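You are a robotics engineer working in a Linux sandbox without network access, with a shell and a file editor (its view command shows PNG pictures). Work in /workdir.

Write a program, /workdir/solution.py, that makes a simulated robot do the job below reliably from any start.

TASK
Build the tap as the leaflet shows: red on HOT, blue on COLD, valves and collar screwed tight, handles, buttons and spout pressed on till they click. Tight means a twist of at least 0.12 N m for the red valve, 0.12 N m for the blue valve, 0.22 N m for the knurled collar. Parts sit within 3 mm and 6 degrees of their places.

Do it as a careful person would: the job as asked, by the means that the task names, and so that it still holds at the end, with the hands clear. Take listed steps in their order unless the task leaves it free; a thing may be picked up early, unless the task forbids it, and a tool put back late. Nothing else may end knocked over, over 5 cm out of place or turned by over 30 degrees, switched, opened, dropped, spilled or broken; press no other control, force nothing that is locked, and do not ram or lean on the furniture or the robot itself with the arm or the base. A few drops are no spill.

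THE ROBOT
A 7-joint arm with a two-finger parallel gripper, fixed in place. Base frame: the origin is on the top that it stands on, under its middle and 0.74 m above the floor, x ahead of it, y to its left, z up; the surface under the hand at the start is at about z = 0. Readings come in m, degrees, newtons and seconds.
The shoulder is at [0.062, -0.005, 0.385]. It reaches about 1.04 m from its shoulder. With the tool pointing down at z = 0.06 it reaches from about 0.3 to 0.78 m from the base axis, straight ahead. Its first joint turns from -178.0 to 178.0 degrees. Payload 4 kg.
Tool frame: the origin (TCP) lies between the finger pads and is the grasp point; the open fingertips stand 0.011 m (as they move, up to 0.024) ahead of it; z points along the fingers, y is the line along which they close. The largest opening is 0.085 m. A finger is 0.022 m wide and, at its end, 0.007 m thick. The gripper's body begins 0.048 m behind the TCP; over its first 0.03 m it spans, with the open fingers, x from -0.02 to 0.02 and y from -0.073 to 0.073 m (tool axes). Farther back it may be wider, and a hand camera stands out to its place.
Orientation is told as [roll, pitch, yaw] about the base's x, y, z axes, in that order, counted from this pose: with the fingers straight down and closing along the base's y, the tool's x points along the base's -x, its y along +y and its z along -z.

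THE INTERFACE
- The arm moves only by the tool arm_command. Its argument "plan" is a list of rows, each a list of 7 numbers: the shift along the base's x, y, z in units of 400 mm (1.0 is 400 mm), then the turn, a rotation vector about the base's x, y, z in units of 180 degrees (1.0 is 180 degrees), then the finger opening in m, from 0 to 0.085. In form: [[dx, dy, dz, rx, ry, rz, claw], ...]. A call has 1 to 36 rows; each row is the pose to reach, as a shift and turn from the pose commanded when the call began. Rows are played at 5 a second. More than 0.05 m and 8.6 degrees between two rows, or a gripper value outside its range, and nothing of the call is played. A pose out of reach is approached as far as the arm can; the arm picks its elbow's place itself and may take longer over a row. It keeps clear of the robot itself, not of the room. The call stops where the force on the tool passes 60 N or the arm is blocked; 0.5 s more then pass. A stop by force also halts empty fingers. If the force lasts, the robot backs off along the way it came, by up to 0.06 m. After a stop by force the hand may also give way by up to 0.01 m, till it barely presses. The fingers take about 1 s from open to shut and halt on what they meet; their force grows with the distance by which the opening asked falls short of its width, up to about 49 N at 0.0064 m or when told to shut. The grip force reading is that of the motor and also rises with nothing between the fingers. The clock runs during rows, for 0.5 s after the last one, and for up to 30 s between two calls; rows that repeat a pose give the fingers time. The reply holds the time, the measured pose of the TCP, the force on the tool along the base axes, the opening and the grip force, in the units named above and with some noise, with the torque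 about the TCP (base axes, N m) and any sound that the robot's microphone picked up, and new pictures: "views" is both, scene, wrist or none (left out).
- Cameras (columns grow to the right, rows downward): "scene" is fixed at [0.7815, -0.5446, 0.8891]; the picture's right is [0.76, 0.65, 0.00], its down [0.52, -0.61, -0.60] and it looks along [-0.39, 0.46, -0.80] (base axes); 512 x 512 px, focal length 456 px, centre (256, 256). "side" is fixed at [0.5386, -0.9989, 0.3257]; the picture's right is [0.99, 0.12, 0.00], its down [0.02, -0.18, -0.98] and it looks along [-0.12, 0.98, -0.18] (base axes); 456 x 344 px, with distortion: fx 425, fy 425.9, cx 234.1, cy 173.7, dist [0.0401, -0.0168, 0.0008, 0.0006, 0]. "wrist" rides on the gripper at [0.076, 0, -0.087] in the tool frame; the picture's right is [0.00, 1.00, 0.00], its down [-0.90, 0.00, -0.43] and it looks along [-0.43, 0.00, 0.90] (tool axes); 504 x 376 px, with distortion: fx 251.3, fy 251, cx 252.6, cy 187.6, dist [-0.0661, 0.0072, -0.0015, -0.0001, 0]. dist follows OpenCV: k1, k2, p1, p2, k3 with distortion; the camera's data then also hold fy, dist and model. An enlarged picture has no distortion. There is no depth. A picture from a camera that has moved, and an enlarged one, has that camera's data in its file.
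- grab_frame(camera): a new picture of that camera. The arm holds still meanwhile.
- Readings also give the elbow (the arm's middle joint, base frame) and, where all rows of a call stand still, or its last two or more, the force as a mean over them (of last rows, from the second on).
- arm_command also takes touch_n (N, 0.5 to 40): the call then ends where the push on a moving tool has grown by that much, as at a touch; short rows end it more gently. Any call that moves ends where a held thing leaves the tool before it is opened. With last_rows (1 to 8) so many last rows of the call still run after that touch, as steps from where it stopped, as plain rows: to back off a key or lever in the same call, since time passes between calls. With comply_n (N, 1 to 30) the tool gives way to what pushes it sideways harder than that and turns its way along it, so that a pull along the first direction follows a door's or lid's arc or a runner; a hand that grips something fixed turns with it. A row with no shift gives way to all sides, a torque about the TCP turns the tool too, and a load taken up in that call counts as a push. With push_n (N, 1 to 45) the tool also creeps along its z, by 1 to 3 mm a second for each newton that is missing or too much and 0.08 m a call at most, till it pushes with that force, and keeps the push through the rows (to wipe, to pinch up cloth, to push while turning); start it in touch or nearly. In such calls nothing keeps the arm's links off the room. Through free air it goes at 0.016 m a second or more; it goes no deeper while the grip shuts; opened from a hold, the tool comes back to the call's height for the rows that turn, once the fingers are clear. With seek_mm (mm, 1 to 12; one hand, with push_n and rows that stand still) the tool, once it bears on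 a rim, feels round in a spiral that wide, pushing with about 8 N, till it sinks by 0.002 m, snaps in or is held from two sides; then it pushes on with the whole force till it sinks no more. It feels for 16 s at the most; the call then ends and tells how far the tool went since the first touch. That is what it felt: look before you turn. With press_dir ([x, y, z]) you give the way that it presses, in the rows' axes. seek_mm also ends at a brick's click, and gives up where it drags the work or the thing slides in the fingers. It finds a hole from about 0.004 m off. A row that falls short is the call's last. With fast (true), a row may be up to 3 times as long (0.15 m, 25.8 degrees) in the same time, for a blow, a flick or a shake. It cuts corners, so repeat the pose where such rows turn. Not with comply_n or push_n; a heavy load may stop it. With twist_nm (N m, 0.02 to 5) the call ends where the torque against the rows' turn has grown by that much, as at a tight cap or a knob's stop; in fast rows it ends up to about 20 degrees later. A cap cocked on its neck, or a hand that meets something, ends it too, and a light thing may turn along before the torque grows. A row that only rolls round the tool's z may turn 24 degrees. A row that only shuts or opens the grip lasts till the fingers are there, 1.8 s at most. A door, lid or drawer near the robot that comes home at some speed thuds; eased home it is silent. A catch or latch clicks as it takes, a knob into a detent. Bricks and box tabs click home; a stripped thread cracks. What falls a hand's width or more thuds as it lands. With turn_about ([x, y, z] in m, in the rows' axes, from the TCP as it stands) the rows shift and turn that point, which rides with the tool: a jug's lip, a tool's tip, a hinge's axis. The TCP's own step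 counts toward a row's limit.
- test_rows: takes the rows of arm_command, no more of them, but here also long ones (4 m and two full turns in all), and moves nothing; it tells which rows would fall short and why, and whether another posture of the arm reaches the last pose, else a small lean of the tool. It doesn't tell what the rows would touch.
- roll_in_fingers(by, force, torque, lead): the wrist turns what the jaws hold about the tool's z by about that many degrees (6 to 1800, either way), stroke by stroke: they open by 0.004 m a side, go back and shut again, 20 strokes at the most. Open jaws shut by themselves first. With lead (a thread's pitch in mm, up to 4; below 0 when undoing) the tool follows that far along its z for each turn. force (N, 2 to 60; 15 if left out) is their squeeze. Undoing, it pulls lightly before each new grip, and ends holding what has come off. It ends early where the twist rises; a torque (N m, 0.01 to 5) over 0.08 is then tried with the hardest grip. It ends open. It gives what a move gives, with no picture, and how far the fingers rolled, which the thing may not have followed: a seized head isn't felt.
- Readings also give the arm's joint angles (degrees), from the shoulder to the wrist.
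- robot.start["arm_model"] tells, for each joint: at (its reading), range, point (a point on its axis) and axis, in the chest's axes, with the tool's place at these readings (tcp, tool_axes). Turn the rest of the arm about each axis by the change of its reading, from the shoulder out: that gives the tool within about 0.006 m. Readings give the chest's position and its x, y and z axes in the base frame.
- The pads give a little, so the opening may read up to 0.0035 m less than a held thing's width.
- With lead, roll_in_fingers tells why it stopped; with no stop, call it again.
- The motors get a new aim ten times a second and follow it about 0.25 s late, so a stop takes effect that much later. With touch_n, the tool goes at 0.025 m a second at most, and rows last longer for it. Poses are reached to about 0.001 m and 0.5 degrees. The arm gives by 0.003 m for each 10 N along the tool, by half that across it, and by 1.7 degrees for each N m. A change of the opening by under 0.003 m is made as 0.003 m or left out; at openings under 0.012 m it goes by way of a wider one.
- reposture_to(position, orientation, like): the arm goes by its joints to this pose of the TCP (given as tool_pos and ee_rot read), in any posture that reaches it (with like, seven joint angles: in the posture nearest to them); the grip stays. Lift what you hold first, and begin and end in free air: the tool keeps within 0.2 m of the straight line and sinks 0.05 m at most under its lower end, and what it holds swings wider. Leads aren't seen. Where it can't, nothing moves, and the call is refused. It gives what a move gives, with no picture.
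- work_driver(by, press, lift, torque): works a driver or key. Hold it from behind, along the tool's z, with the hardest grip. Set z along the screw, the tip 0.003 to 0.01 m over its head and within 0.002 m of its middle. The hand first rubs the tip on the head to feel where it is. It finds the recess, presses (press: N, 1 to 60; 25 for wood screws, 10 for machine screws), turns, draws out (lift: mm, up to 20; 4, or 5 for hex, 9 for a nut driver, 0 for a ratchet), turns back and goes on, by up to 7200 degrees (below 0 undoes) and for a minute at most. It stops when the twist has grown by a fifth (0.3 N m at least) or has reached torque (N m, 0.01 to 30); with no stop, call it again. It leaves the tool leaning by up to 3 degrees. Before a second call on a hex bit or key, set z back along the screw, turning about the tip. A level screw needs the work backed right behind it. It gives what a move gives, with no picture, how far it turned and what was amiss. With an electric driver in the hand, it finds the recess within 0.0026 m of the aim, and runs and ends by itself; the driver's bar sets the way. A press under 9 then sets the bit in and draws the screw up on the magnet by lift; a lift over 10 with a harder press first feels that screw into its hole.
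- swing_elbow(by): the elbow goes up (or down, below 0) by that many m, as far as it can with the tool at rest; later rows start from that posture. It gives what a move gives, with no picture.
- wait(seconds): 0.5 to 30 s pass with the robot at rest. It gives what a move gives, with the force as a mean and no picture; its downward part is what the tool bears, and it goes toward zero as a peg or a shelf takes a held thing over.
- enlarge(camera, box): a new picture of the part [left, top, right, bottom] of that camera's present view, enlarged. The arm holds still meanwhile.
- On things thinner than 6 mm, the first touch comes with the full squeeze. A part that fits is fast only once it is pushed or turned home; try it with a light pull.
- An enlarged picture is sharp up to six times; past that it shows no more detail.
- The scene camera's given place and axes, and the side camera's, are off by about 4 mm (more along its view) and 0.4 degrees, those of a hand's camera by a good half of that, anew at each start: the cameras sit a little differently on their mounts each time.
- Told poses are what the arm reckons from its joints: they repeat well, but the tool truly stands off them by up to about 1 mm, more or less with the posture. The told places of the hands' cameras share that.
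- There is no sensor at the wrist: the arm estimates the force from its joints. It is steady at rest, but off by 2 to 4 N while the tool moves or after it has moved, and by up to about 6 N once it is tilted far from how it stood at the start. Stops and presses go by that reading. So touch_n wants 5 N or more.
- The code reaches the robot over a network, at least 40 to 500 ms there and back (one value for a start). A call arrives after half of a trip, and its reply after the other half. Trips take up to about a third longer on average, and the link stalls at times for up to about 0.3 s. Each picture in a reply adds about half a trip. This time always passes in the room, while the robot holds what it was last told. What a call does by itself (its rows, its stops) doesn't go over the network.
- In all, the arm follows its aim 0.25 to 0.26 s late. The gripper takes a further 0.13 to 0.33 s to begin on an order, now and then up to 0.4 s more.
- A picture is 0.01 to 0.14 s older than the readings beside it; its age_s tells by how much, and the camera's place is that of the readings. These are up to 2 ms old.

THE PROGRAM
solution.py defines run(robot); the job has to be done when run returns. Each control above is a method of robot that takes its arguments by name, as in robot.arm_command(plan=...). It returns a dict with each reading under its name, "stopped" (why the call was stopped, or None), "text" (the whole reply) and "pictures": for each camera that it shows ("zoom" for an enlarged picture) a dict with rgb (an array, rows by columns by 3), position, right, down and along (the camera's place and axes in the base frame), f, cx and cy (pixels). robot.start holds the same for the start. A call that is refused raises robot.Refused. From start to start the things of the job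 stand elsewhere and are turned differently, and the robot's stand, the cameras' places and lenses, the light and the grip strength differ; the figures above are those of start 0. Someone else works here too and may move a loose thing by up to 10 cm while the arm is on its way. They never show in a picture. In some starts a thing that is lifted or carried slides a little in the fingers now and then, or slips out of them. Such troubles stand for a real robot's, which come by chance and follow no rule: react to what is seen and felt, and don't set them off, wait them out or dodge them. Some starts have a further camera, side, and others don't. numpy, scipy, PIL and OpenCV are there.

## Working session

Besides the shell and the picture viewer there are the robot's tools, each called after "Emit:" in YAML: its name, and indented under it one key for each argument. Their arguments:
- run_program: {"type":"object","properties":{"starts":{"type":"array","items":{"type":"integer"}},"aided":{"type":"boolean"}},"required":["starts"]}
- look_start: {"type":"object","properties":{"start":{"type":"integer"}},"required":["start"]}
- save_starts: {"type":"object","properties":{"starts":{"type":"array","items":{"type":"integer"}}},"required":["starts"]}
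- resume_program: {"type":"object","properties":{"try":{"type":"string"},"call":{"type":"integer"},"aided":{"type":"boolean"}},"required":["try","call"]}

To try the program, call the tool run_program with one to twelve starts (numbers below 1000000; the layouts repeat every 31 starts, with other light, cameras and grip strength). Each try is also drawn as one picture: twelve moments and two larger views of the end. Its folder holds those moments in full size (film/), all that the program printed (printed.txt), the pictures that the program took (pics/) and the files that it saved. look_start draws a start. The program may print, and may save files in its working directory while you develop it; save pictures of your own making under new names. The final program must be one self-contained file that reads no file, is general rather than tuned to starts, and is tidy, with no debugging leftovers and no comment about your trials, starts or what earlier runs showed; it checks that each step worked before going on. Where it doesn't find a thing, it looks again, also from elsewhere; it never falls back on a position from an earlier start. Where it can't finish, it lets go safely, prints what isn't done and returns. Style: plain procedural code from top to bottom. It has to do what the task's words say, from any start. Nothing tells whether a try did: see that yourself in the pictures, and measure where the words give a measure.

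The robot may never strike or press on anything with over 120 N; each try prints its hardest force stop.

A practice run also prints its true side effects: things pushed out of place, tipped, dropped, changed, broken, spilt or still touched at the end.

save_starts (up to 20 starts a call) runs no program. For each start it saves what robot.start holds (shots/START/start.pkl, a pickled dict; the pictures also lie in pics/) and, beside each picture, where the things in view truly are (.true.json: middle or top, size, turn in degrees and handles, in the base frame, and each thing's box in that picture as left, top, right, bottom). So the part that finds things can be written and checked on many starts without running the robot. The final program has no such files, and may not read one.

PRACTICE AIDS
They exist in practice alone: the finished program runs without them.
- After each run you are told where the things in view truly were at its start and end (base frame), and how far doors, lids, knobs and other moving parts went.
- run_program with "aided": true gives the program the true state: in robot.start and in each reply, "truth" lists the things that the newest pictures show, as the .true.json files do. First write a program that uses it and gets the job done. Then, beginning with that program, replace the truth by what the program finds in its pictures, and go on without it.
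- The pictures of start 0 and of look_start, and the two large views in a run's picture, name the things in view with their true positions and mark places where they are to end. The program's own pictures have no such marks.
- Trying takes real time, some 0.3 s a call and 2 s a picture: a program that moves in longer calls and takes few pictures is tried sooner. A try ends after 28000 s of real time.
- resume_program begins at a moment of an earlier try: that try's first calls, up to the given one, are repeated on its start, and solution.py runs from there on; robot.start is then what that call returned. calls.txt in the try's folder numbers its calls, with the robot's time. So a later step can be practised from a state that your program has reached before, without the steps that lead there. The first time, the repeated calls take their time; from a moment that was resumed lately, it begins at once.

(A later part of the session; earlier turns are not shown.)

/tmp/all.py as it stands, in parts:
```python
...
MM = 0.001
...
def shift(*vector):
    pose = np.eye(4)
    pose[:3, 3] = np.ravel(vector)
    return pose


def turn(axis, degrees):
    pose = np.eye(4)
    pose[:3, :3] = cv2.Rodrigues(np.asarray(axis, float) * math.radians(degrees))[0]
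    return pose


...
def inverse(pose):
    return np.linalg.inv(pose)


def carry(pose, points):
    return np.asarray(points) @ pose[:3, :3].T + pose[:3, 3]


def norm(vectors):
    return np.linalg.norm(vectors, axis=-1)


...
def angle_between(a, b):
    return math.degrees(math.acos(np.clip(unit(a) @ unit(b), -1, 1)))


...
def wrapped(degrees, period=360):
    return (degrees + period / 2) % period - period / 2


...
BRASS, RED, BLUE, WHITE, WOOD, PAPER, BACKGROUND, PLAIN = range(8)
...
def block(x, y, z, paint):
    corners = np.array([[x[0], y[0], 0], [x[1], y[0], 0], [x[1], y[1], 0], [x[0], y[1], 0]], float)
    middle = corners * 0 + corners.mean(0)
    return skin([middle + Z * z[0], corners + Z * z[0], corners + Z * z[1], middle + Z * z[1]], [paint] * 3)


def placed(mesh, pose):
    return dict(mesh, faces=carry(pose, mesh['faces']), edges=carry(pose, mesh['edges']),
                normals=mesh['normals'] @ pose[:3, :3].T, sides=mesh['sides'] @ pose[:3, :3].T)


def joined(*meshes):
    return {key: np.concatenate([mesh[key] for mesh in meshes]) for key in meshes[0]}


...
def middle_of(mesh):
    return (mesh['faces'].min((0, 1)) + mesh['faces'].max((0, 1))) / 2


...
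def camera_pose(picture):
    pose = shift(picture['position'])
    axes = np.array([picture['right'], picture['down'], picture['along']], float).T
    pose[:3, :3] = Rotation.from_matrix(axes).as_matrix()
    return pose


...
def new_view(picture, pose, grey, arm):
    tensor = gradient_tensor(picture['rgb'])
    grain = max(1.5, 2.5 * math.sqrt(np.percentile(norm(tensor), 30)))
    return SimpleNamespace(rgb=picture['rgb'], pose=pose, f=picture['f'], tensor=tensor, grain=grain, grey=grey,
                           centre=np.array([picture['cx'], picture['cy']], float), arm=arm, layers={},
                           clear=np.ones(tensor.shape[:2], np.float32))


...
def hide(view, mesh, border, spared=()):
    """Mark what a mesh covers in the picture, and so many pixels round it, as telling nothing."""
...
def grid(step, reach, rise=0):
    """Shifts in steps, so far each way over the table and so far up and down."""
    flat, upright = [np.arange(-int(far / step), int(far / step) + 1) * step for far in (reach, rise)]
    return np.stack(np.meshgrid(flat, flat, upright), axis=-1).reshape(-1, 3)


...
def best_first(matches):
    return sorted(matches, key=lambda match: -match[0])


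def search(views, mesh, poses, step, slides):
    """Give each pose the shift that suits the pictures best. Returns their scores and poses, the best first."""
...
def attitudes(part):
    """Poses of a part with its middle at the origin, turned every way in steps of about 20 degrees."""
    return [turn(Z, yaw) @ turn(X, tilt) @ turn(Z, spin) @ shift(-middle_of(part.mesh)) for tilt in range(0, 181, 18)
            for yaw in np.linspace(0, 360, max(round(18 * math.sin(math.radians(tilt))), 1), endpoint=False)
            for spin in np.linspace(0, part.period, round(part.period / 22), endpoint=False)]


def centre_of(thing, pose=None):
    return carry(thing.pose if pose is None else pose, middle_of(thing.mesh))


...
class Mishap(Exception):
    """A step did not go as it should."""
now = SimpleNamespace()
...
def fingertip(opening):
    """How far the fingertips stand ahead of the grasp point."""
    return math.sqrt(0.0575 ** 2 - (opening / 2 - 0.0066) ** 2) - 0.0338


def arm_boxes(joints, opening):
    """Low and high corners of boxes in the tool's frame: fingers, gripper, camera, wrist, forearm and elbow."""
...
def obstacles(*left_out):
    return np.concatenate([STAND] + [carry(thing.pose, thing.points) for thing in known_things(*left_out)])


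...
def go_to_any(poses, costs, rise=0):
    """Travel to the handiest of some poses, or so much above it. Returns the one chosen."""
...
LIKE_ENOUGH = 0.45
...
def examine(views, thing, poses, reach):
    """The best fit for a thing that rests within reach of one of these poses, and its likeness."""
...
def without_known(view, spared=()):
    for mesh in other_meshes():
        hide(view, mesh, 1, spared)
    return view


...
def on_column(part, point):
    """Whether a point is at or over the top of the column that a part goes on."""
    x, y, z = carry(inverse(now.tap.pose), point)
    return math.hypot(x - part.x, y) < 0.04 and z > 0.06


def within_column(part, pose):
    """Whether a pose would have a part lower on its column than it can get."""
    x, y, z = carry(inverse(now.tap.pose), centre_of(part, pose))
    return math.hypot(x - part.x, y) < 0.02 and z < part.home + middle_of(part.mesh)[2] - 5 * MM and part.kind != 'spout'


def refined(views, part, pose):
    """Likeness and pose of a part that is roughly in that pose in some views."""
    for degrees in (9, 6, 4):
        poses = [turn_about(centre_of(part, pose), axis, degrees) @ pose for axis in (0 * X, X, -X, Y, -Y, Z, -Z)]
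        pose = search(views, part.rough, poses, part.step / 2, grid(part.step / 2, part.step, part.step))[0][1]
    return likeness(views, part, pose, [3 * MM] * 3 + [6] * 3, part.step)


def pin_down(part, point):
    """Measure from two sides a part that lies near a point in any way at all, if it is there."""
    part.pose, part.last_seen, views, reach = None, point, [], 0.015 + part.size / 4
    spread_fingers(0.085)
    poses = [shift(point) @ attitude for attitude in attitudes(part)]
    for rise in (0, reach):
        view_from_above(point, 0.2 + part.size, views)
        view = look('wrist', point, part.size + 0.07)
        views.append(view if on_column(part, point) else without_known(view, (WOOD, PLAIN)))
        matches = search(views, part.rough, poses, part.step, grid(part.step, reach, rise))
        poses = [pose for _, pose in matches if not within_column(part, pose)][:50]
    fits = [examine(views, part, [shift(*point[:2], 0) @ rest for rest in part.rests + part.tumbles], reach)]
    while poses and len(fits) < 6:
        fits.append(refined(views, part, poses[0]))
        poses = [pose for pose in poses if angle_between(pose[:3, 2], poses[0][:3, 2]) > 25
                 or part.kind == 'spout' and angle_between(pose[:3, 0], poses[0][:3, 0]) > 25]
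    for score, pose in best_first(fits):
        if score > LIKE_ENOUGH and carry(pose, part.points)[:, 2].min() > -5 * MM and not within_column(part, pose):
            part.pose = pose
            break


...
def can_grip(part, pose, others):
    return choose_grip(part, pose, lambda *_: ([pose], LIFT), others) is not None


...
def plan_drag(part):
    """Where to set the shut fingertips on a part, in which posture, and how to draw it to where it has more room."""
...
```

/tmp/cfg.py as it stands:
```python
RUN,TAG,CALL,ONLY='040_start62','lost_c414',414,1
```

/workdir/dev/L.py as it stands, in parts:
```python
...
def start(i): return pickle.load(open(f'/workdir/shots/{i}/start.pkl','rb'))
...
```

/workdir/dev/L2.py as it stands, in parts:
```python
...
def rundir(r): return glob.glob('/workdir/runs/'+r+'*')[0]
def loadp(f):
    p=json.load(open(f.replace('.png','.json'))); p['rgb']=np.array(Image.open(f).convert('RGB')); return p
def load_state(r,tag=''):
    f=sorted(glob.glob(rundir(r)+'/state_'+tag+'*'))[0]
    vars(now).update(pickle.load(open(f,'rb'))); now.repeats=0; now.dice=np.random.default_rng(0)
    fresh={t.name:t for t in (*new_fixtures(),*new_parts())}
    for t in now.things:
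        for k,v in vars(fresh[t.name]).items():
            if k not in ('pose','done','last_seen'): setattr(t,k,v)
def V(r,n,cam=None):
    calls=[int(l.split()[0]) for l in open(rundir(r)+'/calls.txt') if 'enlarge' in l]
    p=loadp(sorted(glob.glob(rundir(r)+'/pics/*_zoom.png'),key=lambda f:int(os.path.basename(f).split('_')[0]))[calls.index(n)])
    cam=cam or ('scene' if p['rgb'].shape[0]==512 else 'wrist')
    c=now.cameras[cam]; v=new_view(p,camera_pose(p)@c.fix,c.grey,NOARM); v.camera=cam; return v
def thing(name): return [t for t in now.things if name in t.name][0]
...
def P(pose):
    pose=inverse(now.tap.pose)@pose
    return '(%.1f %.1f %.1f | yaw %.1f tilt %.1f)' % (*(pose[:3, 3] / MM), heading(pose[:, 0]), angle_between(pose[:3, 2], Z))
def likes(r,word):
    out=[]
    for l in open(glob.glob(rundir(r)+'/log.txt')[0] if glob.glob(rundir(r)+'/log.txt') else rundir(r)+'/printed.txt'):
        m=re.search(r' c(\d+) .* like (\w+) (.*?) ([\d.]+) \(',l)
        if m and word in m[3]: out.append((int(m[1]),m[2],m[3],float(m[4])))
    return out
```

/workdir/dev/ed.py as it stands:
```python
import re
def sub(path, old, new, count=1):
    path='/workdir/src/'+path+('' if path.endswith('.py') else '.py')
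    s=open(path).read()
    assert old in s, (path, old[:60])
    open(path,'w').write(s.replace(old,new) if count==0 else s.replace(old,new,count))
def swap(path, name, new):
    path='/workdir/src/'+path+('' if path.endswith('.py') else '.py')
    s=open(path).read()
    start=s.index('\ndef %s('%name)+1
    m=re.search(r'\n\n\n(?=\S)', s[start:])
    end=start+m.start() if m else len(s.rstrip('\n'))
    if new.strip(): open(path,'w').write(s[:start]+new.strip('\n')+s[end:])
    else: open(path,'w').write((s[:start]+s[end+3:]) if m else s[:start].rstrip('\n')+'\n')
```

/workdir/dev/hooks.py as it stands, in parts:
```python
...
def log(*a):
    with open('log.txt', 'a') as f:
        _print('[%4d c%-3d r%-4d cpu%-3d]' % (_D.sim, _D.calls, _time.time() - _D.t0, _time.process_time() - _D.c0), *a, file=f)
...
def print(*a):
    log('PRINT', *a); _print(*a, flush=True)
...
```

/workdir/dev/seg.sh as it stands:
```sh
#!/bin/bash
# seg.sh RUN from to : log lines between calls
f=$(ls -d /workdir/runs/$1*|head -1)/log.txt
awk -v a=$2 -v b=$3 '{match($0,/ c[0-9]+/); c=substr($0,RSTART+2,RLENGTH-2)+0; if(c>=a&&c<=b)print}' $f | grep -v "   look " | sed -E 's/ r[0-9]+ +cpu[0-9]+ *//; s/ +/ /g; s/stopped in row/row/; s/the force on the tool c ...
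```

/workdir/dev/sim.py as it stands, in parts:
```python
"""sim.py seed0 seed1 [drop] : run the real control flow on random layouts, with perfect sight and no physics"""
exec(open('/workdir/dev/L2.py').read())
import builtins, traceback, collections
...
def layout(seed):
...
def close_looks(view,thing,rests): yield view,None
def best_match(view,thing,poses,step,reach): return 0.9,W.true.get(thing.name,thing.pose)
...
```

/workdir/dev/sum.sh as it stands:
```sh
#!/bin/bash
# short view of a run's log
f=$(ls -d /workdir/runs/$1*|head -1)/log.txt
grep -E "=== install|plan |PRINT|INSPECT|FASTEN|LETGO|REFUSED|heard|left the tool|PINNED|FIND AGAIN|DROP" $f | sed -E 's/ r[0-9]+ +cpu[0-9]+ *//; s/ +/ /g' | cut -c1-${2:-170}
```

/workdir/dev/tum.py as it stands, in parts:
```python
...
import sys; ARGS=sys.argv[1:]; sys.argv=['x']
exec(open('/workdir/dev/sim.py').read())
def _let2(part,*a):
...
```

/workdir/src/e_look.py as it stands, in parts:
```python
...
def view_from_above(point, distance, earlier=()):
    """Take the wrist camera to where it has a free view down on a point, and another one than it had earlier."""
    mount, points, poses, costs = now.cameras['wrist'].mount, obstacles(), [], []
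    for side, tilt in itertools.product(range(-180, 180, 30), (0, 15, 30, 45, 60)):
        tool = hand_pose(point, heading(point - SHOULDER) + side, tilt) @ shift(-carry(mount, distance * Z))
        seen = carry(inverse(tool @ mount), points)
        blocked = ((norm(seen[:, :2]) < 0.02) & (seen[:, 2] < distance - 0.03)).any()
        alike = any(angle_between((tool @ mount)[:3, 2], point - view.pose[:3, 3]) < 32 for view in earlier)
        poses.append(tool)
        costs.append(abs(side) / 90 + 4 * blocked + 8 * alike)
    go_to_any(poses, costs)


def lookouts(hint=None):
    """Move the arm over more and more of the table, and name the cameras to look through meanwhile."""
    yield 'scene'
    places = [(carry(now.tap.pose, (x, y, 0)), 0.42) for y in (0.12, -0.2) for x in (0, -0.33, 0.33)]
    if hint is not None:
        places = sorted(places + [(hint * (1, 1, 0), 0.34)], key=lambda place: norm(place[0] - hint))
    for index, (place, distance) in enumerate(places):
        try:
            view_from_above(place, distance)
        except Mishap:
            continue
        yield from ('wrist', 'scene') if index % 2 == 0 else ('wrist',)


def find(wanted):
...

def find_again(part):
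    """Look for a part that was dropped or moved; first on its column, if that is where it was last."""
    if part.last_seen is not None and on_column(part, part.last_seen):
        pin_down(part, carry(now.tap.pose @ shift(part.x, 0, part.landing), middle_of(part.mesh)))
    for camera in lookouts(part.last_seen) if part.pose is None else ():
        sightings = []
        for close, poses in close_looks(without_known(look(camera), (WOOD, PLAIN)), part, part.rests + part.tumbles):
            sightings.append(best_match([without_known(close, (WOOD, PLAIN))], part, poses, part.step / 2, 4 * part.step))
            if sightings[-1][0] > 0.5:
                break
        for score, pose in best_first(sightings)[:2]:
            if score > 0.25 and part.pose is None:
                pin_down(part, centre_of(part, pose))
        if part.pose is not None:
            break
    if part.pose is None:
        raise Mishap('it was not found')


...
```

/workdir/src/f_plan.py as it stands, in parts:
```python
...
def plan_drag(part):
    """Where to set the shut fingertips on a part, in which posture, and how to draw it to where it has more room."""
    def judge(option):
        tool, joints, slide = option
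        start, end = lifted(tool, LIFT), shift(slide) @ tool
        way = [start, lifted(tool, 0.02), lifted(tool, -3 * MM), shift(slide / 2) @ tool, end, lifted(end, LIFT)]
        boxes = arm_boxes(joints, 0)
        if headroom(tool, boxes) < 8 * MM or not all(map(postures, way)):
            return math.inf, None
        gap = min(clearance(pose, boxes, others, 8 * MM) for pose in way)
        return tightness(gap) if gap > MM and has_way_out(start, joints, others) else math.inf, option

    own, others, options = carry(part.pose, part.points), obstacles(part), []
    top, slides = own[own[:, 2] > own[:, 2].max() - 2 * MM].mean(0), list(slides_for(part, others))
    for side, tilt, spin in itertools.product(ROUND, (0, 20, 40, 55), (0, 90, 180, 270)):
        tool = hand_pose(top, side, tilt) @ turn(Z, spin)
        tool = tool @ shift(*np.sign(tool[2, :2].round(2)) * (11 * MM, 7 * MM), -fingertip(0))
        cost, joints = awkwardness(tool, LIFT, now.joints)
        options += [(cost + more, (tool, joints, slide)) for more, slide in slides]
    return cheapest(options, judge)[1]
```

View /tmp/a.png

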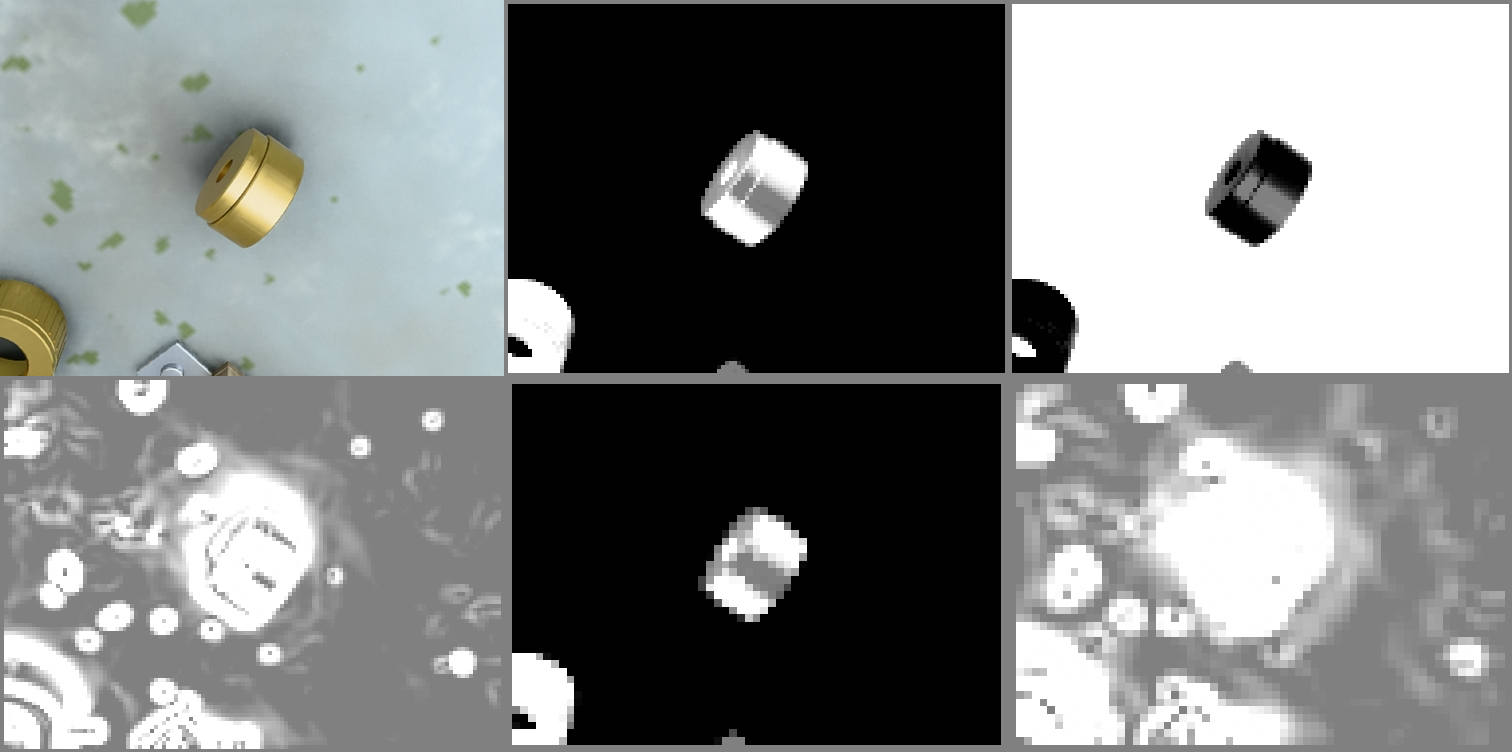

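```bash
cd /workdir && cat > /tmp/e.py <<'EOF'
exec(open('/workdir/dev/ed.py').read())
swap('e_look','pin_down','''
def distinct(part, poses):
    """The first few of some poses that are clearly turned differently."""
    axes, chosen = (0, 2) if part.kind == 'spout' else (2,), []
    for pose in poses:
        if all(max(angle_between(pose[:3, axis], other[:3, axis]) for axis in axes) > 33 for other in chosen):
            chosen.append(pose)
    return chosen[:5]


def pin_down(part, point):
    """Measure from two sides a part that lies near a point in any way at all, if it is there."""
    part.pose, part.last_seen, views, reach = None, point, [], 0.015 + part.size / 4
    spread_fingers(0.085)
    poses = [shift(point) @ attitude for attitude in attitudes(part)]
    for rise in (0, reach):
        view_from_above(point, 0.2 + part.size, views)
        view = look('wrist', point, part.size + 0.07)
        views.append(view if on_column(part, point) else without_known(view, (WOOD, PLAIN)))
        matches = search(views, part.rough, poses, 0.6 * part.step, grid(part.step, reach, rise))
        poses = [pose for _, pose in matches if not within_column(part, pose)][:100]
    rests = [shift(*point[:2], 0) @ rest for rest in part.rests + part.tumbles]
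    rests = [pose for _, pose in search(views, part.rough, rests, part.step / 2, grid(part.step / 2, reach))]
    fits = ([examine(views, part, [pose], part.step) for pose in distinct(part, rests)]
            + [refined(views, part, pose) for pose in distinct(part, poses)])
    for score, pose in best_first(fits):
        if score > LIKE_ENOUGH and carry(pose, part.points)[:, 2].min() > -5 * MM and not within_column(part, pose):
            part.pose = pose
            break
''')
EOF
python /tmp/e.py; cat > dev/pins.py <<'EOF'
"""replay stored pin_downs whose point was near the truth: pins.py part nparts RUN..."""
exec(open('/workdir/dev/L2.py').read())
def spread_fingers(*a): pass
def view_from_above(*a): pass
_lk=likeness; S=[]
def likeness(views,part,*a):
    s,q=_lk(views,part,*a); S.append('%.2f/%d'%(s,angle_between(q[:3,2],Z))); return s,q
seen=set(); jobs=[]
for f in sorted(sum([glob.glob('/workdir/runs/%s*/state_pin_c*.pkl'%a) for a in sys.argv[3:]],[]),key=lambda f:(f.split('/')[-2],int(re.search(r'pin_c(\d+)',f)[1]))):
    r=f.split('/')[-2]; a=int(re.search(r'pin_c(\d+)',f)[1]); L=open(rundir(r)+'/log.txt').read()
    m=re.search(r' c%d .*  PIN (.*?) \[(.*?)\]'%a,L); d=re.search(r' c(\d+) .*PINNED (.*)',L[m.end():])
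    if not d or '  PIN ' in L[m.end():m.end()+d.start()]: continue
    t=re.search(r'TRUE .*\[(.*)\] yaw \S+ tilt (\S+)',d[2])
    if not t: continue
    true=np.array(t[1].split(),float); pt=np.array(m[2].split(),float); near=norm(true-pt)<30
    key=(r,m[1],tuple((true/40).round()),t[2],near)
    if sum(k[:-1]==key for k in seen)>=(2 if near and 'None' in d[2] else 1): continue
    seen.add(key+(a,)); jobs.append((r,a,m,d,true,t[2],near))
for r,a,m,d,true,tilt,near in jobs[int(sys.argv[1])::int(sys.argv[2])]:
    calls=[int(l.split()[0]) for l in open(rundir(r)+'/calls.txt') if 'enlarge' in l]
    fs=sorted(glob.glob(rundir(r)+'/pics/*_zoom.png'),key=lambda f:int(os.path.basename(f).split('_')[0])); calls=calls[len(calls)-len(fs):]
    load_state(r,'pin_c%d.'%a); it=iter([n for n in calls if a<n<=int(d[1])+1]); S.clear()
    def look(*x):
        p=loadp(fs[calls.index(next(it))]); c=now.cameras['wrist']; tool=camera_pose(p)@inverse(c.mount)
        arm=placed(joined(*[block(*b.T,PLAIN) for b in arm_boxes(now.joints,0.085)[:9]/MM]),tool)
        v=new_view(p,camera_pose(p)@c.fix,c.grey,arm); v.camera='wrist'; hide(v,arm,2); return v
    sp=thing(m[1]); t=time.time()
    try: pin_down(sp,carry(now.tap.pose,np.array(m[2].split(),float)*MM))
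    except Exception as e: print(r,a,'ERR',repr(e)); continue
    res='None' if sp.pose is None else 'err %.1f tilt %d'%(norm(carry(inverse(now.tap.pose),centre_of(sp))/MM-true),round(angle_between(sp.pose[:3,2],Z)))
    print(r[:3],r[9:],a,sp.kind,'near' if near else 'FAR','z%.0f t%s'%(true[2],tilt),'was','None' if 'None' in d[2] else 'ok','->',res,'|',*S,'%ds'%(time.time()-t),flush=True)
EOF
export OMP_NUM_THREADS=1; (timeout 570 python dev/pins.py 0 2 040 042 043 > /tmp/o1.txt 2>&1 &) ; timeout 570 python dev/pins.py 1 2 040 042 043 > /tmp/o2.txt 2>&1; sleep 8; sort /tmp/o1.txt /tmp/o2.txt -k4,4 -s | cut -c1-150
```

```text
040 34 315 button near z8 t180 was ok -> err 2.0 tilt 180 | 0.78/179 0.61/0 0.21/50 0.27/49 0.29/50 0.78/179 0.63/0 0.40/17 0.40/17 0.61/3 11s
040 43 396 button near z9 t45 was ok -> err 1.1 tilt 44 | 0.50/49 0.26/0 0.32/49 0.28/49 0.20/50 0.58/44 0.24/10 0.30/28 0.33/135 0.46/50 11s
040 45 307 button near z9 t180 was ok -> err 0.4 tilt 179 | 0.52/179 0.48/0 0.23/49 0.28/50 0.27/50 0.53/179 0.46/3 0.45/9 0.32/21 0.43/16 11s
040 34 295 button near z8 t180 was ok -> err 1.4 tilt 180 | 0.83/179 0.67/0 0.26/50 0.32/49 0.23/50 0.81/179 0.66/0 0.39/19 0.41/16 0.44/12 11s
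040 43 389 button FAR z9 t45 was None -> None | 0.00/50 0.00/179 0.00/0 0.00/90 0.00/90 0.18/106 0.14/72 0.12/50 0.15/15 0.14/67 11s
040 43 446 button near z9 t45 was None -> err 3.8 tilt 46 | 0.38/0 0.59/49 0.52/49 0.36/49 0.36/50 0.31/11 0.38/11 0.73/45 0.34/28 0.33/145 11s
040 45 337 button near z9 t180 was ok -> err 2.1 tilt 179 | 0.75/179 0.61/0 0.25/49 0.32/49 0.25/49 0.75/179 0.62/0 0.39/21 0.56/4 0.74/178 12s
040 46 628 button FAR z-731 t45 was None -> None | 0.00/179 0.00/0 0.00/50 0.11/89 0.00/50 0.15/102 0.15/73 0.00/161 0.00/21 0.35/144 12s
042 34 320 button near z8 t0 was ok -> err 1.9 tilt 0 | 0.85/0 0.52/179 0.35/50 0.35/50 0.30/50 0.85/0 0.52/179 0.84/1 0.84/1 0.41/24 12s
040 43 336 handle near z11 t0 was ok -> err 0.8 tilt 1 | 0.72/0 0.37/179 0.72/0 0.71/0 0.56/179 0.33/70 0.71/0 21s
040 46 500 handle FAR z19 t145 was ok -> err 9.0 tilt 179 | 0.22/26 0.25/153 0.22/26 0.22/153 0.16/152 0.48/1 0.66/178 0.33/12 0.42/4 0.43/5 21s
040 46 549 handle FAR z11 t0 was ok -> err 1.5 tilt 1 | 0.63/0 0.36/179 0.63/0 0.50/179 0.64/0 0.64/0 0.64/1 23s
040 62 311 handle near z12 t0 was ok -> err 1.0 tilt 0 | 0.70/0 0.52/179 0.70/0 0.53/179 0.68/1 0.50/8 0.69/0 23s
040 63 254 handle FAR z11 t0 was None -> None | 0.12/26 0.32/153 0.17/26 0.08/152 0.15/152 0.15/71 0.14/93 0.15/101 0.15/135 0.11/100 19s
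040 64 227 handle near z11 t180 was ok -> err 1.6 tilt 179 | 0.35/0 0.64/179 0.46/2 0.47/1 0.64/178 0.34/11 0.33/11 17s
040 64 310 handle near z11 t0 was ok -> err 2.2 tilt 0 | 0.74/0 0.55/179 0.73/0 0.30/35 0.73/0 0.36/29 0.57/179 21s
040 45 222 handle near z32 t0 was ok -> err 1.8 tilt 1 | 0.17/26 0.17/26 0.19/27 0.18/152 0.18/153 0.59/0 0.47/179 0.39/10 0.58/1 0.38/10 20s
040 46 487 handle near z19 t145 was ok -> err 1.3 tilt 145 | 0.31/153 0.19/27 0.25/26 0.25/152 0.19/26 0.67/145 0.52/34 0.52/35 0.65/145 0.34/92 24s
040 46 523 handle near z11 t180 was ok -> err 1.1 tilt 179 | 0.65/179 0.47/0 0.48/0 0.46/1 0.65/178 0.67/179 0.66/178 19s
040 62 262 handle near z12 t0 was ok -> err 1.3 tilt 0 | 0.69/0 0.52/179 0.70/0 0.70/0 0.52/179 0.54/179 0.70/0 21s
040 63 262 handle near z11 t0 was ok -> err 1.1 tilt 1 | 0.63/0 0.48/179 0.65/0 0.49/179 0.64/0 0.63/1 0.49/178 21s
040 64 255 handle FAR z11 t0 was ok -> err 1.2 tilt 0 | 0.73/0 0.54/179 0.73/0 0.72/0 0.56/179 0.25/46 0.73/0 19s
040 44 1059 liner FAR z17 t180 was None -> None | 0.00/81 0.15/81 0.08/179 0.02/81 0.04/0 0.13/103 0.15/133 0.16/23 0.15/75 0.15/160 10s
040 62 429 liner near z16 t180 was ok -> err 1.7 tilt 179 | 0.71/179 0.24/1 0.26/82 0.18/82 0.18/82 0.72/179 0.32/4 0.28/20 0.26/27 0.26/21 8s
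040 62 457 liner FAR z16 t180 was ok -> err 2.0 tilt 179 | 0.18/80 0.19/81 0.73/179 0.23/81 0.35/0 0.71/179 0.26/12 0.52/173 0.55/172 0.22/109 8s
040 62 500 liner near z16 t180 was ok -> err 1.7 tilt 180 | 0.73/179 0.23/1 0.19/81 0.26/82 0.25/81 0.74/179 0.23/14 0.24/15 0.21/24 0.34/158 8s
040 62 550 liner FAR z16 t180 was ok -> err 47.8 tilt 179 | 0.81/179 0.24/0 0.15/82 0.20/81 0.13/82 0.25/16 0.80/179 0.25/14 0.25/15 0.23/17 8s
040 63 373 liner FAR z15 t82 was None -> None | 0.00/82 0.15/179 0.15/0 0.15/81 0.15/81 0.15/111 0.23/8 0.15/59 0.28/162 0.11/96 9s
040 64 429 liner near z16 t180 was ok -> err 2.0 tilt 179 | 0.76/179 0.35/0 0.21/82 0.15/82 0.23/82 0.77/179 0.22/35 0.29/6 0.25/17 0.24/23 9s
040 64 453 liner FAR z136 t145 was None -> None | 0.15/84 0.06/178 0.03/0 0.09/83 0.05/82 0.15/84 0.06/53 0.19/95 0.09/6 0.22/135 9s
040 64 476 liner FAR z134 t160 was None -> None | 0.25/80 0.13/179 0.18/81 0.20/81 0.09/81 0.52/71 0.11/33 0.23/98 0.20/105 0.14/11 10s
040 64 569 liner near z16 t180 was ok -> err 1.7 tilt 179 | 0.80/179 0.36/0 0.23/82 0.23/81 0.21/82 0.81/179 0.27/16 0.23/17 0.26/23 0.24/144 10s
040 64 633 liner near z16 t180 was ok -> err 1.6 tilt 179 | 0.78/179 0.32/1 0.17/82 0.15/82 0.14/82 0.78/179 0.33/9 0.36/4 0.30/19 0.30/20 10s
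040 64 675 liner FAR z16 t180 was ok -> err 46.3 tilt 179 | 0.81/179 0.25/0 0.30/82 0.17/81 0.25/82 0.81/179 0.23/18 0.31/7 0.21/32 0.34/165 10s
040 64 816 liner near z16 t180 was ok -> err 1.8 tilt 179 | 0.78/179 0.25/1 0.30/81 0.24/82 0.17/82 0.79/179 0.28/14 0.25/17 0.25/140 0.26/16 12s
040 62 416 liner near z16 t180 was ok -> err 1.6 tilt 179 | 0.73/179 0.23/1 0.21/81 0.21/81 0.23/82 0.73/179 0.30/7 0.25/24 0.24/27 0.25/16 13s
040 62 443 liner near z16 t180 was ok -> err 1.7 tilt 179 | 0.75/179 0.24/1 0.21/81 0.20/81 0.27/81 0.25/15 0.73/179 0.29/6 0.27/17 0.28/147 9s
040 62 486 liner near z16 t180 was ok -> err 1.6 tilt 179 | 0.80/179 0.24/0 0.19/81 0.17/81 0.26/82 0.81/179 0.29/6 0.25/25 0.27/23 0.24/21 9s
040 62 514 liner near z16 t180 was ok -> err 1.3 tilt 179 | 0.79/179 0.21/0 0.18/81 0.17/82 0.10/82 0.79/179 0.22/15 0.24/20 0.22/21 0.25/156 10s
040 62 649 liner FAR z16 t180 was ok -> err 45.3 tilt 180 | 0.71/179 0.24/0 0.26/82 0.23/82 0.20/81 0.70/179 0.23/14 0.24/14 0.25/20 0.22/18 8s
040 63 381 liner near z15 t82 was ok -> err 1.0 tilt 83 | 0.68/82 0.19/81 0.14/82 0.16/82 0.19/179 0.67/82 0.23/67 0.27/105 0.22/121 0.13/100 10s
040 64 415 liner FAR z16 t180 was None -> None | 0.15/83 0.04/179 0.02/0 0.10/82 0.05/82 0.15/83 0.13/137 0.06/1 0.06/144 0.06/52 11s
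040 64 442 liner FAR z135 t160 was None -> None | 0.07/82 0.11/81 0.04/179 0.05/0 0.03/81 0.52/120 0.16/60 0.08/90 0.15/87 0.15/123 10s
040 64 460 liner FAR z135 t160 was None -> None | 0.15/81 0.26/81 0.13/81 0.11/0 0.13/179 0.19/22 0.29/108 0.22/42 0.18/126 0.19/160 9s
040 64 554 liner near z16 t180 was ok -> err 2.2 tilt 179 | 0.83/179 0.24/1 0.15/81 0.16/82 0.21/82 0.84/179 0.23/19 0.29/5 0.25/29 0.40/171 10s
040 64 612 liner near z16 t180 was ok -> err 1.7 tilt 180 | 0.82/179 0.39/0 0.28/82 0.24/81 0.17/82 0.83/179 0.36/10 0.31/29 0.30/27 0.31/21 11s
040 64 655 liner near z16 t180 was ok -> err 1.6 tilt 179 | 0.79/179 0.25/0 0.23/82 0.19/81 0.16/81 0.79/179 0.25/11 0.29/5 0.22/36 0.79/179 9s
040 64 773 liner FAR z16 t180 was ok -> err 2.0 tilt 179 | 0.75/179 0.28/1 0.15/82 0.16/81 0.14/82 0.74/179 0.24/20 0.27/14 0.29/158 0.28/21 9s
040 64 878 liner FAR z16 t180 was ok -> err 4.9 tilt 179 | 0.12/82 0.21/82 0.83/179 0.15/81 0.16/81 0.82/179 0.25/16 0.28/150 0.27/4 0.22/34 10s
040 34 174 shroud near z10 t0 was ok -> err 3.6 tilt 0 | 0.68/0 0.25/179 0.15/90 0.12/90 0.18/90 0.68/0 0.41/179 0.41/15 0.61/8 0.50/11 14s
040 43 254 shroud FAR z10 t0 was ok -> err 388.4 tilt 3 | 0.42/90 0.30/89 0.15/0 0.15/179 0.17/89 0.69/2 0.65/1 0.21/84 0.28/148 0.37/34 14s
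040 44 158 shroud FAR z11 t180 was None -> None | 0.15/0 0.24/90 0.10/179 0.30/89 0.08/90 0.25/110 0.17/4 0.19/147 0.15/27 0.33/73 14s
040 44 185 shroud near z11 t180 was ok -> err 1.5 tilt 180 | 0.60/179 0.46/0 0.16/89 0.15/89 0.14/91 0.59/179 0.47/1 0.47/4 0.39/148 0.37/149 14s
040 44 241 shroud FAR z11 t180 was ok -> err 1.1 tilt 179 | 0.58/179 0.47/0 0.24/91 0.16/90 0.14/90 0.47/3 0.59/178 0.32/20 0.32/149 0.39/165 14s
040 44 284 shroud near z20 t90 was None -> err 1.5 tilt 91 | 0.19/0 0.16/179 0.62/90 0.32/89 0.13/89 0.19/15 0.18/159 0.20/26 0.19/38 0.14/144 15s
040 46 165 shroud near z10 t180 was ok -> err 1.4 tilt 179 | 0.59/179 0.45/0 0.18/90 0.17/89 0.18/89 0.59/179 0.49/3 0.40/10 0.46/1 0.32/151 15s
040 46 219 shroud near z19 t90 was None -> err 1.0 tilt 90 | 0.18/0 0.64/89 0.17/179 0.32/90 0.13/90 0.20/18 0.17/157 0.63/90 0.19/35 0.21/6 14s
040 46 308 shroud FAR z19 t90 was None -> None | 0.15/0 0.14/179 0.10/90 0.12/89 0.16/89 0.35/13 0.18/144 0.30/22 0.29/27 0.34/72 16s
040 43 288 shroud near z80 t0 was ok -> err 0.8 tilt 1 | 0.00/0 0.00/179 0.27/90 0.14/90 0.16/89 0.24/87 0.62/1 0.13/98 0.16/94 0.52/10 13s
040 44 164 shroud near z11 t180 was ok -> err 1.5 tilt 180 | 0.63/179 0.47/1 0.15/89 0.18/89 0.13/89 0.64/179 0.49/2 0.49/2 0.38/150 0.36/9 13s
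040 44 214 shroud FAR z78 t77 was ok -> err 77.3 tilt 178 | 0.62/179 0.48/2 0.15/91 0.16/90 0.18/90 0.63/178 0.38/17 0.49/3 0.49/7 0.59/178 15s
040 44 273 shroud near z20 t90 was None -> err 1.5 tilt 91 | 0.55/90 0.12/179 0.13/0 0.33/89 0.14/90 0.15/156 0.14/21 0.12/22 0.14/161 0.15/39 14s
040 44 371 shroud FAR z20 t90 was None -> err 265.9 tilt 0 | 0.12/89 0.18/89 0.07/179 0.78/0 0.06/90 0.21/123 0.11/62 0.06/82 0.16/106 0.07/110 15s
040 46 191 shroud FAR z10 t180 was ok -> err 1.3 tilt 180 | 0.47/0 0.21/89 0.63/179 0.20/90 0.25/90 0.63/179 0.49/4 0.39/27 0.34/143 0.45/9 15s
040 46 231 shroud near z19 t90 was None -> err 0.7 tilt 91 | 0.17/0 0.70/90 0.33/90 0.18/179 0.14/90 0.21/20 0.22/27 0.17/147 0.19/157 0.20/23 13s
040 63 466 spout FAR z34 t71 was ok -> err 22.4 tilt 90 | 0.47/90 0.28/89 0.19/90 0.27/2 0.23/2 0.19/18 0.23/12 0.21/159 0.20/22 0.21/147 27s
040 63 516 spout near z11 t90 was ok -> err 3.4 tilt 89 | 0.60/89 0.31/89 0.30/89 0.24/90 0.30/90 0.45/84 0.41/78 0.27/38 0.31/85 0.41/52 27s
040 34 57 valve near z12 t90 was ok -> err 2.0 tilt 90 | 0.79/90 0.17/88 0.12/89 0.13/89 0.10/90 0.79/90 0.34/78 0.22/179 0.78/90 0.20/142 9s
040 43 84 valve near z13 t82 was ok -> err 1.2 tilt 82 | 0.72/82 0.17/85 0.07/89 0.14/3 0.16/88 0.73/82 0.21/117 0.16/13 0.64/81 0.25/152 9s
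040 43 172 valve near z13 t82 was ok -> err 0.9 tilt 83 | 0.80/82 0.19/90 0.15/88 0.14/4 0.15/90 0.80/82 0.81/82 0.17/28 0.22/5 0.19/138 9s
040 45 123 valve near z13 t90 was ok -> err 1.7 tilt 90 | 0.76/89 0.14/87 0.15/91 0.15/88 0.15/3 0.76/89 0.28/112 0.41/78 0.18/34 0.15/16 10s
040 62 74 valve near z14 t82 was ok -> err 1.2 tilt 83 | 0.78/82 0.15/88 0.14/0 0.10/88 0.08/88 0.77/82 0.77/82 0.24/170 0.21/9 0.20/172 9s
040 62 160 valve near z14 t82 was ok -> err 1.4 tilt 83 | 0.72/82 0.17/89 0.10/91 0.13/90 0.13/90 0.54/82 0.70/82 0.26/105 0.24/118 0.18/88 9s
040 63 63 valve near z13 t82 was ok -> err 1.5 tilt 84 | 0.62/84 0.20/89 0.13/90 0.15/1 0.11/88 0.63/83 0.27/106 0.20/11 0.61/82 0.23/156 8s
040 64 99 valve near z12 t90 was ok -> err 2.1 tilt 90 | 0.76/90 0.20/86 0.15/1 0.15/90 0.13/89 0.76/90 0.25/113 0.37/79 0.15/17 0.20/149 9s
040 34 116 valve near z12 t90 was ok -> err 1.9 tilt 90 | 0.75/90 0.16/89 0.13/2 0.12/86 0.11/86 0.74/90 0.74/89 0.19/38 0.28/131 0.15/8 9s
040 43 57 valve near z13 t82 was ok -> err 1.0 tilt 82 | 0.69/82 0.17/88 0.11/1 0.13/92 0.12/88 0.69/82 0.34/69 0.23/108 0.18/138 0.16/53 10s
040 43 110 valve near z13 t82 was ok -> err 1.2 tilt 82 | 0.77/82 0.18/87 0.13/1 0.10/89 0.09/88 0.78/82 0.79/81 0.39/93 0.15/60 0.22/135 10s
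040 43 194 valve near z13 t82 was ok -> err 1.4 tilt 83 | 0.74/82 0.16/88 0.14/92 0.15/88 0.08/88 0.73/82 0.75/82 0.26/12 0.20/143 0.15/40 9s
040 45 65 valve near z13 t90 was ok -> err 1.6 tilt 91 | 0.74/90 0.25/86 0.14/89 0.19/3 0.10/85 0.75/90 0.24/117 0.19/19 0.43/81 0.19/166 11s
040 62 137 valve near z12 t90 was ok -> err 1.1 tilt 91 | 0.72/90 0.21/87 0.15/88 0.11/92 0.09/89 0.72/90 0.30/108 0.71/90 0.19/142 0.18/67 10s
040 63 123 valve near z12 t90 was ok -> err 0.8 tilt 89 | 0.59/89 0.17/3 0.19/88 0.15/87 0.15/87 0.58/89 0.58/89 0.18/129 0.18/28 0.18/80 8s
040 64 120 valve near z12 t90 was ok -> err 2.1 tilt 90 | 0.81/89 0.23/86 0.17/1 0.15/89 0.15/90 0.81/89 0.23/119 0.28/71 0.15/160 0.19/6 9s
```

```bash
cd /workdir && cat > /tmp/t.py <<'EOF'
exec(open('/workdir/dev/L2.py').read())
load_state('040_start44','pin_c371.')
for t in now.things: print(t.name,t.done,None if t.pose is None else P(t.pose))
EOF
python /tmp/t.py; dev/seg.sh 040_start44 368 377 150 | grep -E "PIN|like|match"; dev/sum.sh 040_start44 150 | sed -n 14,24p
```

```text
tap False (0.0 -0.0 0.0 | yaw 0.0 tilt 0.0)
leaflet False (-50.6 284.9 -2.5 | yaw 12.1 tilt 0.1)
rack False (-170.6 -124.4 0.4 | yaw 0.2 tilt 0.3)
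holder False (-248.6 49.8 0.8 | yaw -0.5 tilt 0.0)
red valve on HOT True (-90.0 -0.0 50.0 | yaw -64.5 tilt 0.0)
blue valve on COLD True (90.0 -0.0 50.0 | yaw 46.5 tilt 0.0)
shroud on HOT True (-90.0 -0.0 70.0 | yaw -166.7 tilt 0.0)
shroud on COLD False None
red handle on HOT False (347.1 -64.2 0.8 | yaw -123.5 tilt 0.0)
blue handle on COLD False (225.8 199.4 0.6 | yaw -91.5 tilt 0.4)
red button on HOT False (-80.1 -67.3 0.7 | yaw -129.4 tilt 0.2)
blue button on COLD False (321.8 76.7 0.7 | yaw -135.3 tilt 0.0)
liner False (236.1 -272.9 0.8 | yaw -141.4 tilt 0.3)
collar False (182.1 -19.2 0.7 | yaw -132.3 tilt 0.4)
spout False (-248.6 49.8 3.5 | yaw -0.5 tilt 2.2)
[1059 c370] match shroud on COLD 0.31 (-51.3 31.4 19.3 | yaw -30.4 tilt 90.0)
[1059 c371] match shroud on COLD 0.35 (-49.2 -2.8 19.3 | yaw 179.6 tilt 90.0)
[1059 c371] PIN shroud on COLD [-49. 7. 19.]
[1077 c377] like wrist shroud on COLD 0.11 (-42.0 53.6 18.7 | yaw 2.3 tilt 90.1)
[1077 c377] like wrist shroud on COLD 0.20 (-50.6 42.6 30.2 | yaw 0.9 tilt 123.1)
[1077 c377] like wrist shroud on COLD 0.17 (-36.7 53.0 22.6 | yaw 0.7 tilt 83.1)
[1077 c377] like wrist shroud on COLD 0.10 (-46.0 28.4 23.4 | yaw -178.1 tilt 62.7)
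[1077 c377] like wrist shroud on COLD 0.16 (-64.5 35.6 21.4 | yaw -178.1 tilt 104.4)
[1077 c377] like wrist shroud on COLD 0.07 (-63.7 25.3 22.4 | yaw 167.4 tilt 73.2)
[1077 c377] PINNED shroud on COLD None TRUE valve shroud [ 126.4 -151.1 19.8] yaw -100 tilt 90
[1077 c377] PIN shroud on COLD [-56. 23. 19.]
[ 407 c123] plan shroud on HOT tool (60.7 -158.5 28.3 | yaw 133.8 tilt 15.0) camup -0.26 width 0.037 open 0.053 J [-21. 61. 0. 71. -17. 55. -59.] 
[ 435 c139] LETGO shroud on HOT (-90.4 0.1 69.7 | yaw -164.9 tilt 0.2)
[ 439 c143] INSPECT shroud on HOT (-90.5 0.1 69.2 | yaw -165.7 tilt 0.7)
[ 439 c143] FASTEN shroud on HOT True (-90.5 0.1 69.2 | yaw -165.7 tilt 0.7)
[ 441 c145] INSPECT shroud on HOT (-90.4 -0.3 68.8 | yaw -166.7 tilt 1.1)
[ 441 c145] === install shroud on COLD
[ 441 c145] plan shroud on COLD tool (-108.3 81.4 28.5 | yaw 80.3 tilt 15.0) camup -0.26 width 0.037 open 0.053 J [-46. 67. 0. 55. -18. 57. -89.] 
[ 452 c153] . arm_c 3 (-108.4 82.4 82.2 | yaw 82.9 tilt 16.0) w0.7 F [ 1. -0.7 0.3] J [-47 68 0 54 -18 59 -85] >> stopped in row 3: the held thing lef
[ 452 c153] PRINT shroud on COLD: stopped in row 3: the held thing left the tool; the commanded pose is now the measured one
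[ 452 c153] PRINT shroud on COLD: it slipped out of the fingers
[ 456 c155] FIND AGAIN shroud on COLD
```

```bash
cd /workdir && cat > /tmp/e.py <<'EOF'
exec(open('/workdir/dev/ed.py').read())
swap('e_look','within_column','''
def inside_tap(part, pose):
    """Whether a pose would have a part within the tap's board, or lower on a column than it can get."""
    x, y, z = carry(inverse(now.tap.pose), centre_of(part, pose))
    lowest = part.home + middle_of(part.mesh)[2] - 5 * MM if abs(x - part.x) < 0.02 else 0.07
    in_column = math.hypot(wrapped(x, 0.09), y) < 0.02 and z < lowest and part.kind != 'spout'
    return abs(x) < 0.14 and abs(y) < 0.05 and (z < 0.022 or in_column)
''')
sub('e_look','within_column','inside_tap',0)
sub('e_look','''    """Take the wrist camera to where it has a free view down on a point, and another one than it had earlier."""''',
'''    """Take the wrist camera to where it has a free view down on a point, and another one than it had earlier.

    Returns whether it got there.
    """''')
sub('e_look','''    go_to_any(poses, costs)


def lookouts''','''    try:
        go_to_any(poses, costs)
    except Mishap as mishap:
        print(f'looking: {mishap}')
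        return False
    return True


def lookouts''')
sub('e_look','''        try:
            view_from_above(place, distance)
        except Mishap:
            continue
        yield from ('wrist', 'scene') if index % 2 == 0 else ('wrist',)
''','''        if view_from_above(place, distance):
            yield from ('wrist', 'scene') if index % 2 == 0 else ('wrist',)
''')
sub('e_look','''        view_from_above(point, 0.2 + part.size, views)
''','''        if not view_from_above(point, 0.2 + part.size, views):
            return
''')
swap('e_look','find_again','''
def sightings(camera, part):
    """The two likeliest places for a part in a camera's view, however it may lie."""
    matches = []
    for close, poses in close_looks(without_known(look(camera), (WOOD, PLAIN)), part, part.rests + part.tumbles):
        matches.append(best_match([without_known(close, (WOOD, PLAIN))], part, poses, part.step / 2, 4 * part.step))
    return [centre_of(part, pose) for score, pose in best_first(matches)[:2] if score > 0.25]


def find_again(part):
    """Look for a part that was dropped or moved; first on its column, if that is where it was last."""
    hint, tried = part.last_seen, []
    if hint is not None and on_column(part, hint):
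        pin_down(part, carry(now.tap.pose @ shift(part.x, 0, part.landing), middle_of(part.mesh)))
    for camera in lookouts(hint) if part.pose is None else ():
        for point in sightings(camera, part):
            if part.pose is None and all(norm(point - other) > 0.015 for other in tried):
                tried.append(point)
                pin_down(part, point)
        if part.pose is not None:
            break
    if part.pose is None:
        part.last_seen = hint
        raise Mishap('it was not found')
''')
sub('f_plan','''        tool = tool @ shift(*np.sign(tool[2, :2].round(2)) * (11 * MM, 7 * MM), -fingertip(0))
''','''        tool = tool @ shift(*np.sign(tool[2, :2].round(2)) * (11 * MM, 7 * MM), -fingertip(0))
        if part.kind == 'liner' and abs(tool[2, 0]) < 0.3:
            continue  # a fingertip would jam in the bore
''')
EOF
python /tmp/e.py; sed -i 's/^def view_from_above(\*a): pass/def view_from_above(*a): return True/' dev/pins.py
cat > dev/map.py <<'EOF'
"""map.py seed0 seed1 : where can a dropped part be neither gripped nor dragged"""
import sys; ARGS=sys.argv[1:]; sys.argv=['x']
exec(open('/workdir/dev/sim.py').read())
for seed in range(int(ARGS[0]),int(ARGS[1])):
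    rng=layout(seed); part=now.parts[rng.integers(10)]
    for q in now.parts[:now.parts.index(part)]:
        q.done=True; q.pose=W.true[q.name]=now.tap.pose@shift(q.x,0,q.home)
    allp=part.rests+part.tumbles
    classes=sorted({round(angle_between(t[:3,2],Z)) for t in allp}-({0} if part.kind=='valve' else set())); c=classes[rng.integers(len(classes))]
    rests=[t for t in allp if round(angle_between(t[:3,2],Z))==c]
    tree=KDTree(obstacles(part)); pose=None
    for _ in range(300):
        xy=np.array([part.x,0])+rng.normal(0,1,2)*(0.11,0.09)
        onb=(abs(xy)<(.135,.045)).all()
        q=shift(carry(now.tap.pose,(*xy,0))*(1,1,0)+Z*0.0205*onb)@turn(Z,rng.uniform(0,360))@rests[rng.integers(len(rests))]
        pts=carry(q,part.points); loc=carry(inverse(now.tap.pose),pts)
        if onb: pts=pts[loc[:,2]>0.026]
        inb=((abs(loc[:,:2])<(.14,.05)).all(1)&(loc[:,2]<0.0195)).any()
        col=(np.hypot(wrapped(loc[:,0],.09),loc[:,1])[abs(loc[:,0])<.13]<.02).any() or (abs(loc[:,1])[abs(loc[:,0])<.09]<.009).any()
        if tree.query(pts)[0].min()>0.003 and not inb and not col and not (norm(loc[:,:2]-(-.253,.052))<.025).any() and not (abs(loc[:,:2]-(-.17,-.125))<(.06,.02)).all(1).any(): pose=q; break
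    if pose is None: continue
    part.pose=W.true[part.name]=pose; W.part=part; W.drop=0; W.calls=0; W.pressing=False; t=time.time()
    res='grip' if can_grip(part,pose,obstacles(part)) else 'drag' if plan_drag(part) else 'STUCK'
    if res!='grip': open('/tmp/fails/m%d.pkl'%seed,'wb').write(pickle.dumps((dict(vars(now)),dict(vars(W)))))
    builtins.print(seed,res,part.kind,c,(xy/MM).round(),'board' if onb else '','base',(inverse(now.tap.pose)[:2,3]/MM).round(),'%ds'%(time.time()-t),flush=True)
EOF
export OMP_NUM_THREADS=1; (timeout 560 python dev/map.py 0 150 > /tmp/o1.txt 2>&1 &) ; timeout 560 python dev/map.py 150 300 > /tmp/o2.txt 2>&1; sleep 5; cat /tmp/o1.txt /tmp/o2.txt | awk '{print $2}' | sort | uniq -c; grep -hv " grip " /tmp/o1.txt /tmp/o2.txt
```

```text
      2 STUCK
     17 drag
    281 grip
13 drag button 50 [ 56. -66.]  base [-387. -300.] 9s
49 drag collar 90 [46. 30.] board base [-397. -316.] 9s
55 STUCK button 50 [-269.  -26.]  base [612. 183.] 11s
66 drag handle 27 [-186.    7.]  base [605. 177.] 0s
67 drag button 50 [-196.   -8.]  base [-468.  244.] 14s
83 drag button 50 [196.   6.]  base [-621. -202.] 6s
86 drag valve 90 [-118.  -75.]  base [584. 199.] 0s
116 drag valve 90 [-210.   10.]  base [-434.  307.] 2s
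134 drag valve 90 [-226.  -20.]  base [-453.  245.] 11s
183 drag handle 180 [-157.  -73.]  base [613. 202.] 1s
185 STUCK valve 90 [-250.  -29.]  base [-397. -215.] 6s
188 drag shroud 90 [-172.  -39.]  base [559. 255.] 2s
199 drag collar 180 [-177.  -30.]  base [554. 225.] 17s
230 drag button 50 [10. 34.] board base [602. 204.] 37s
246 drag button 180 [-204.   16.]  base [-610. -196.] 37s
251 drag valve 90 [-224.  -67.]  base [-381. -327.] 7s
269 drag button 90 [-230.   -8.]  base [-403. -322.] 13s
279 drag button 180 [-173.    4.]  base [615. 171.] 17s
280 drag liner 0 [-216.   -3.]  base [559. 253.] 16s
```

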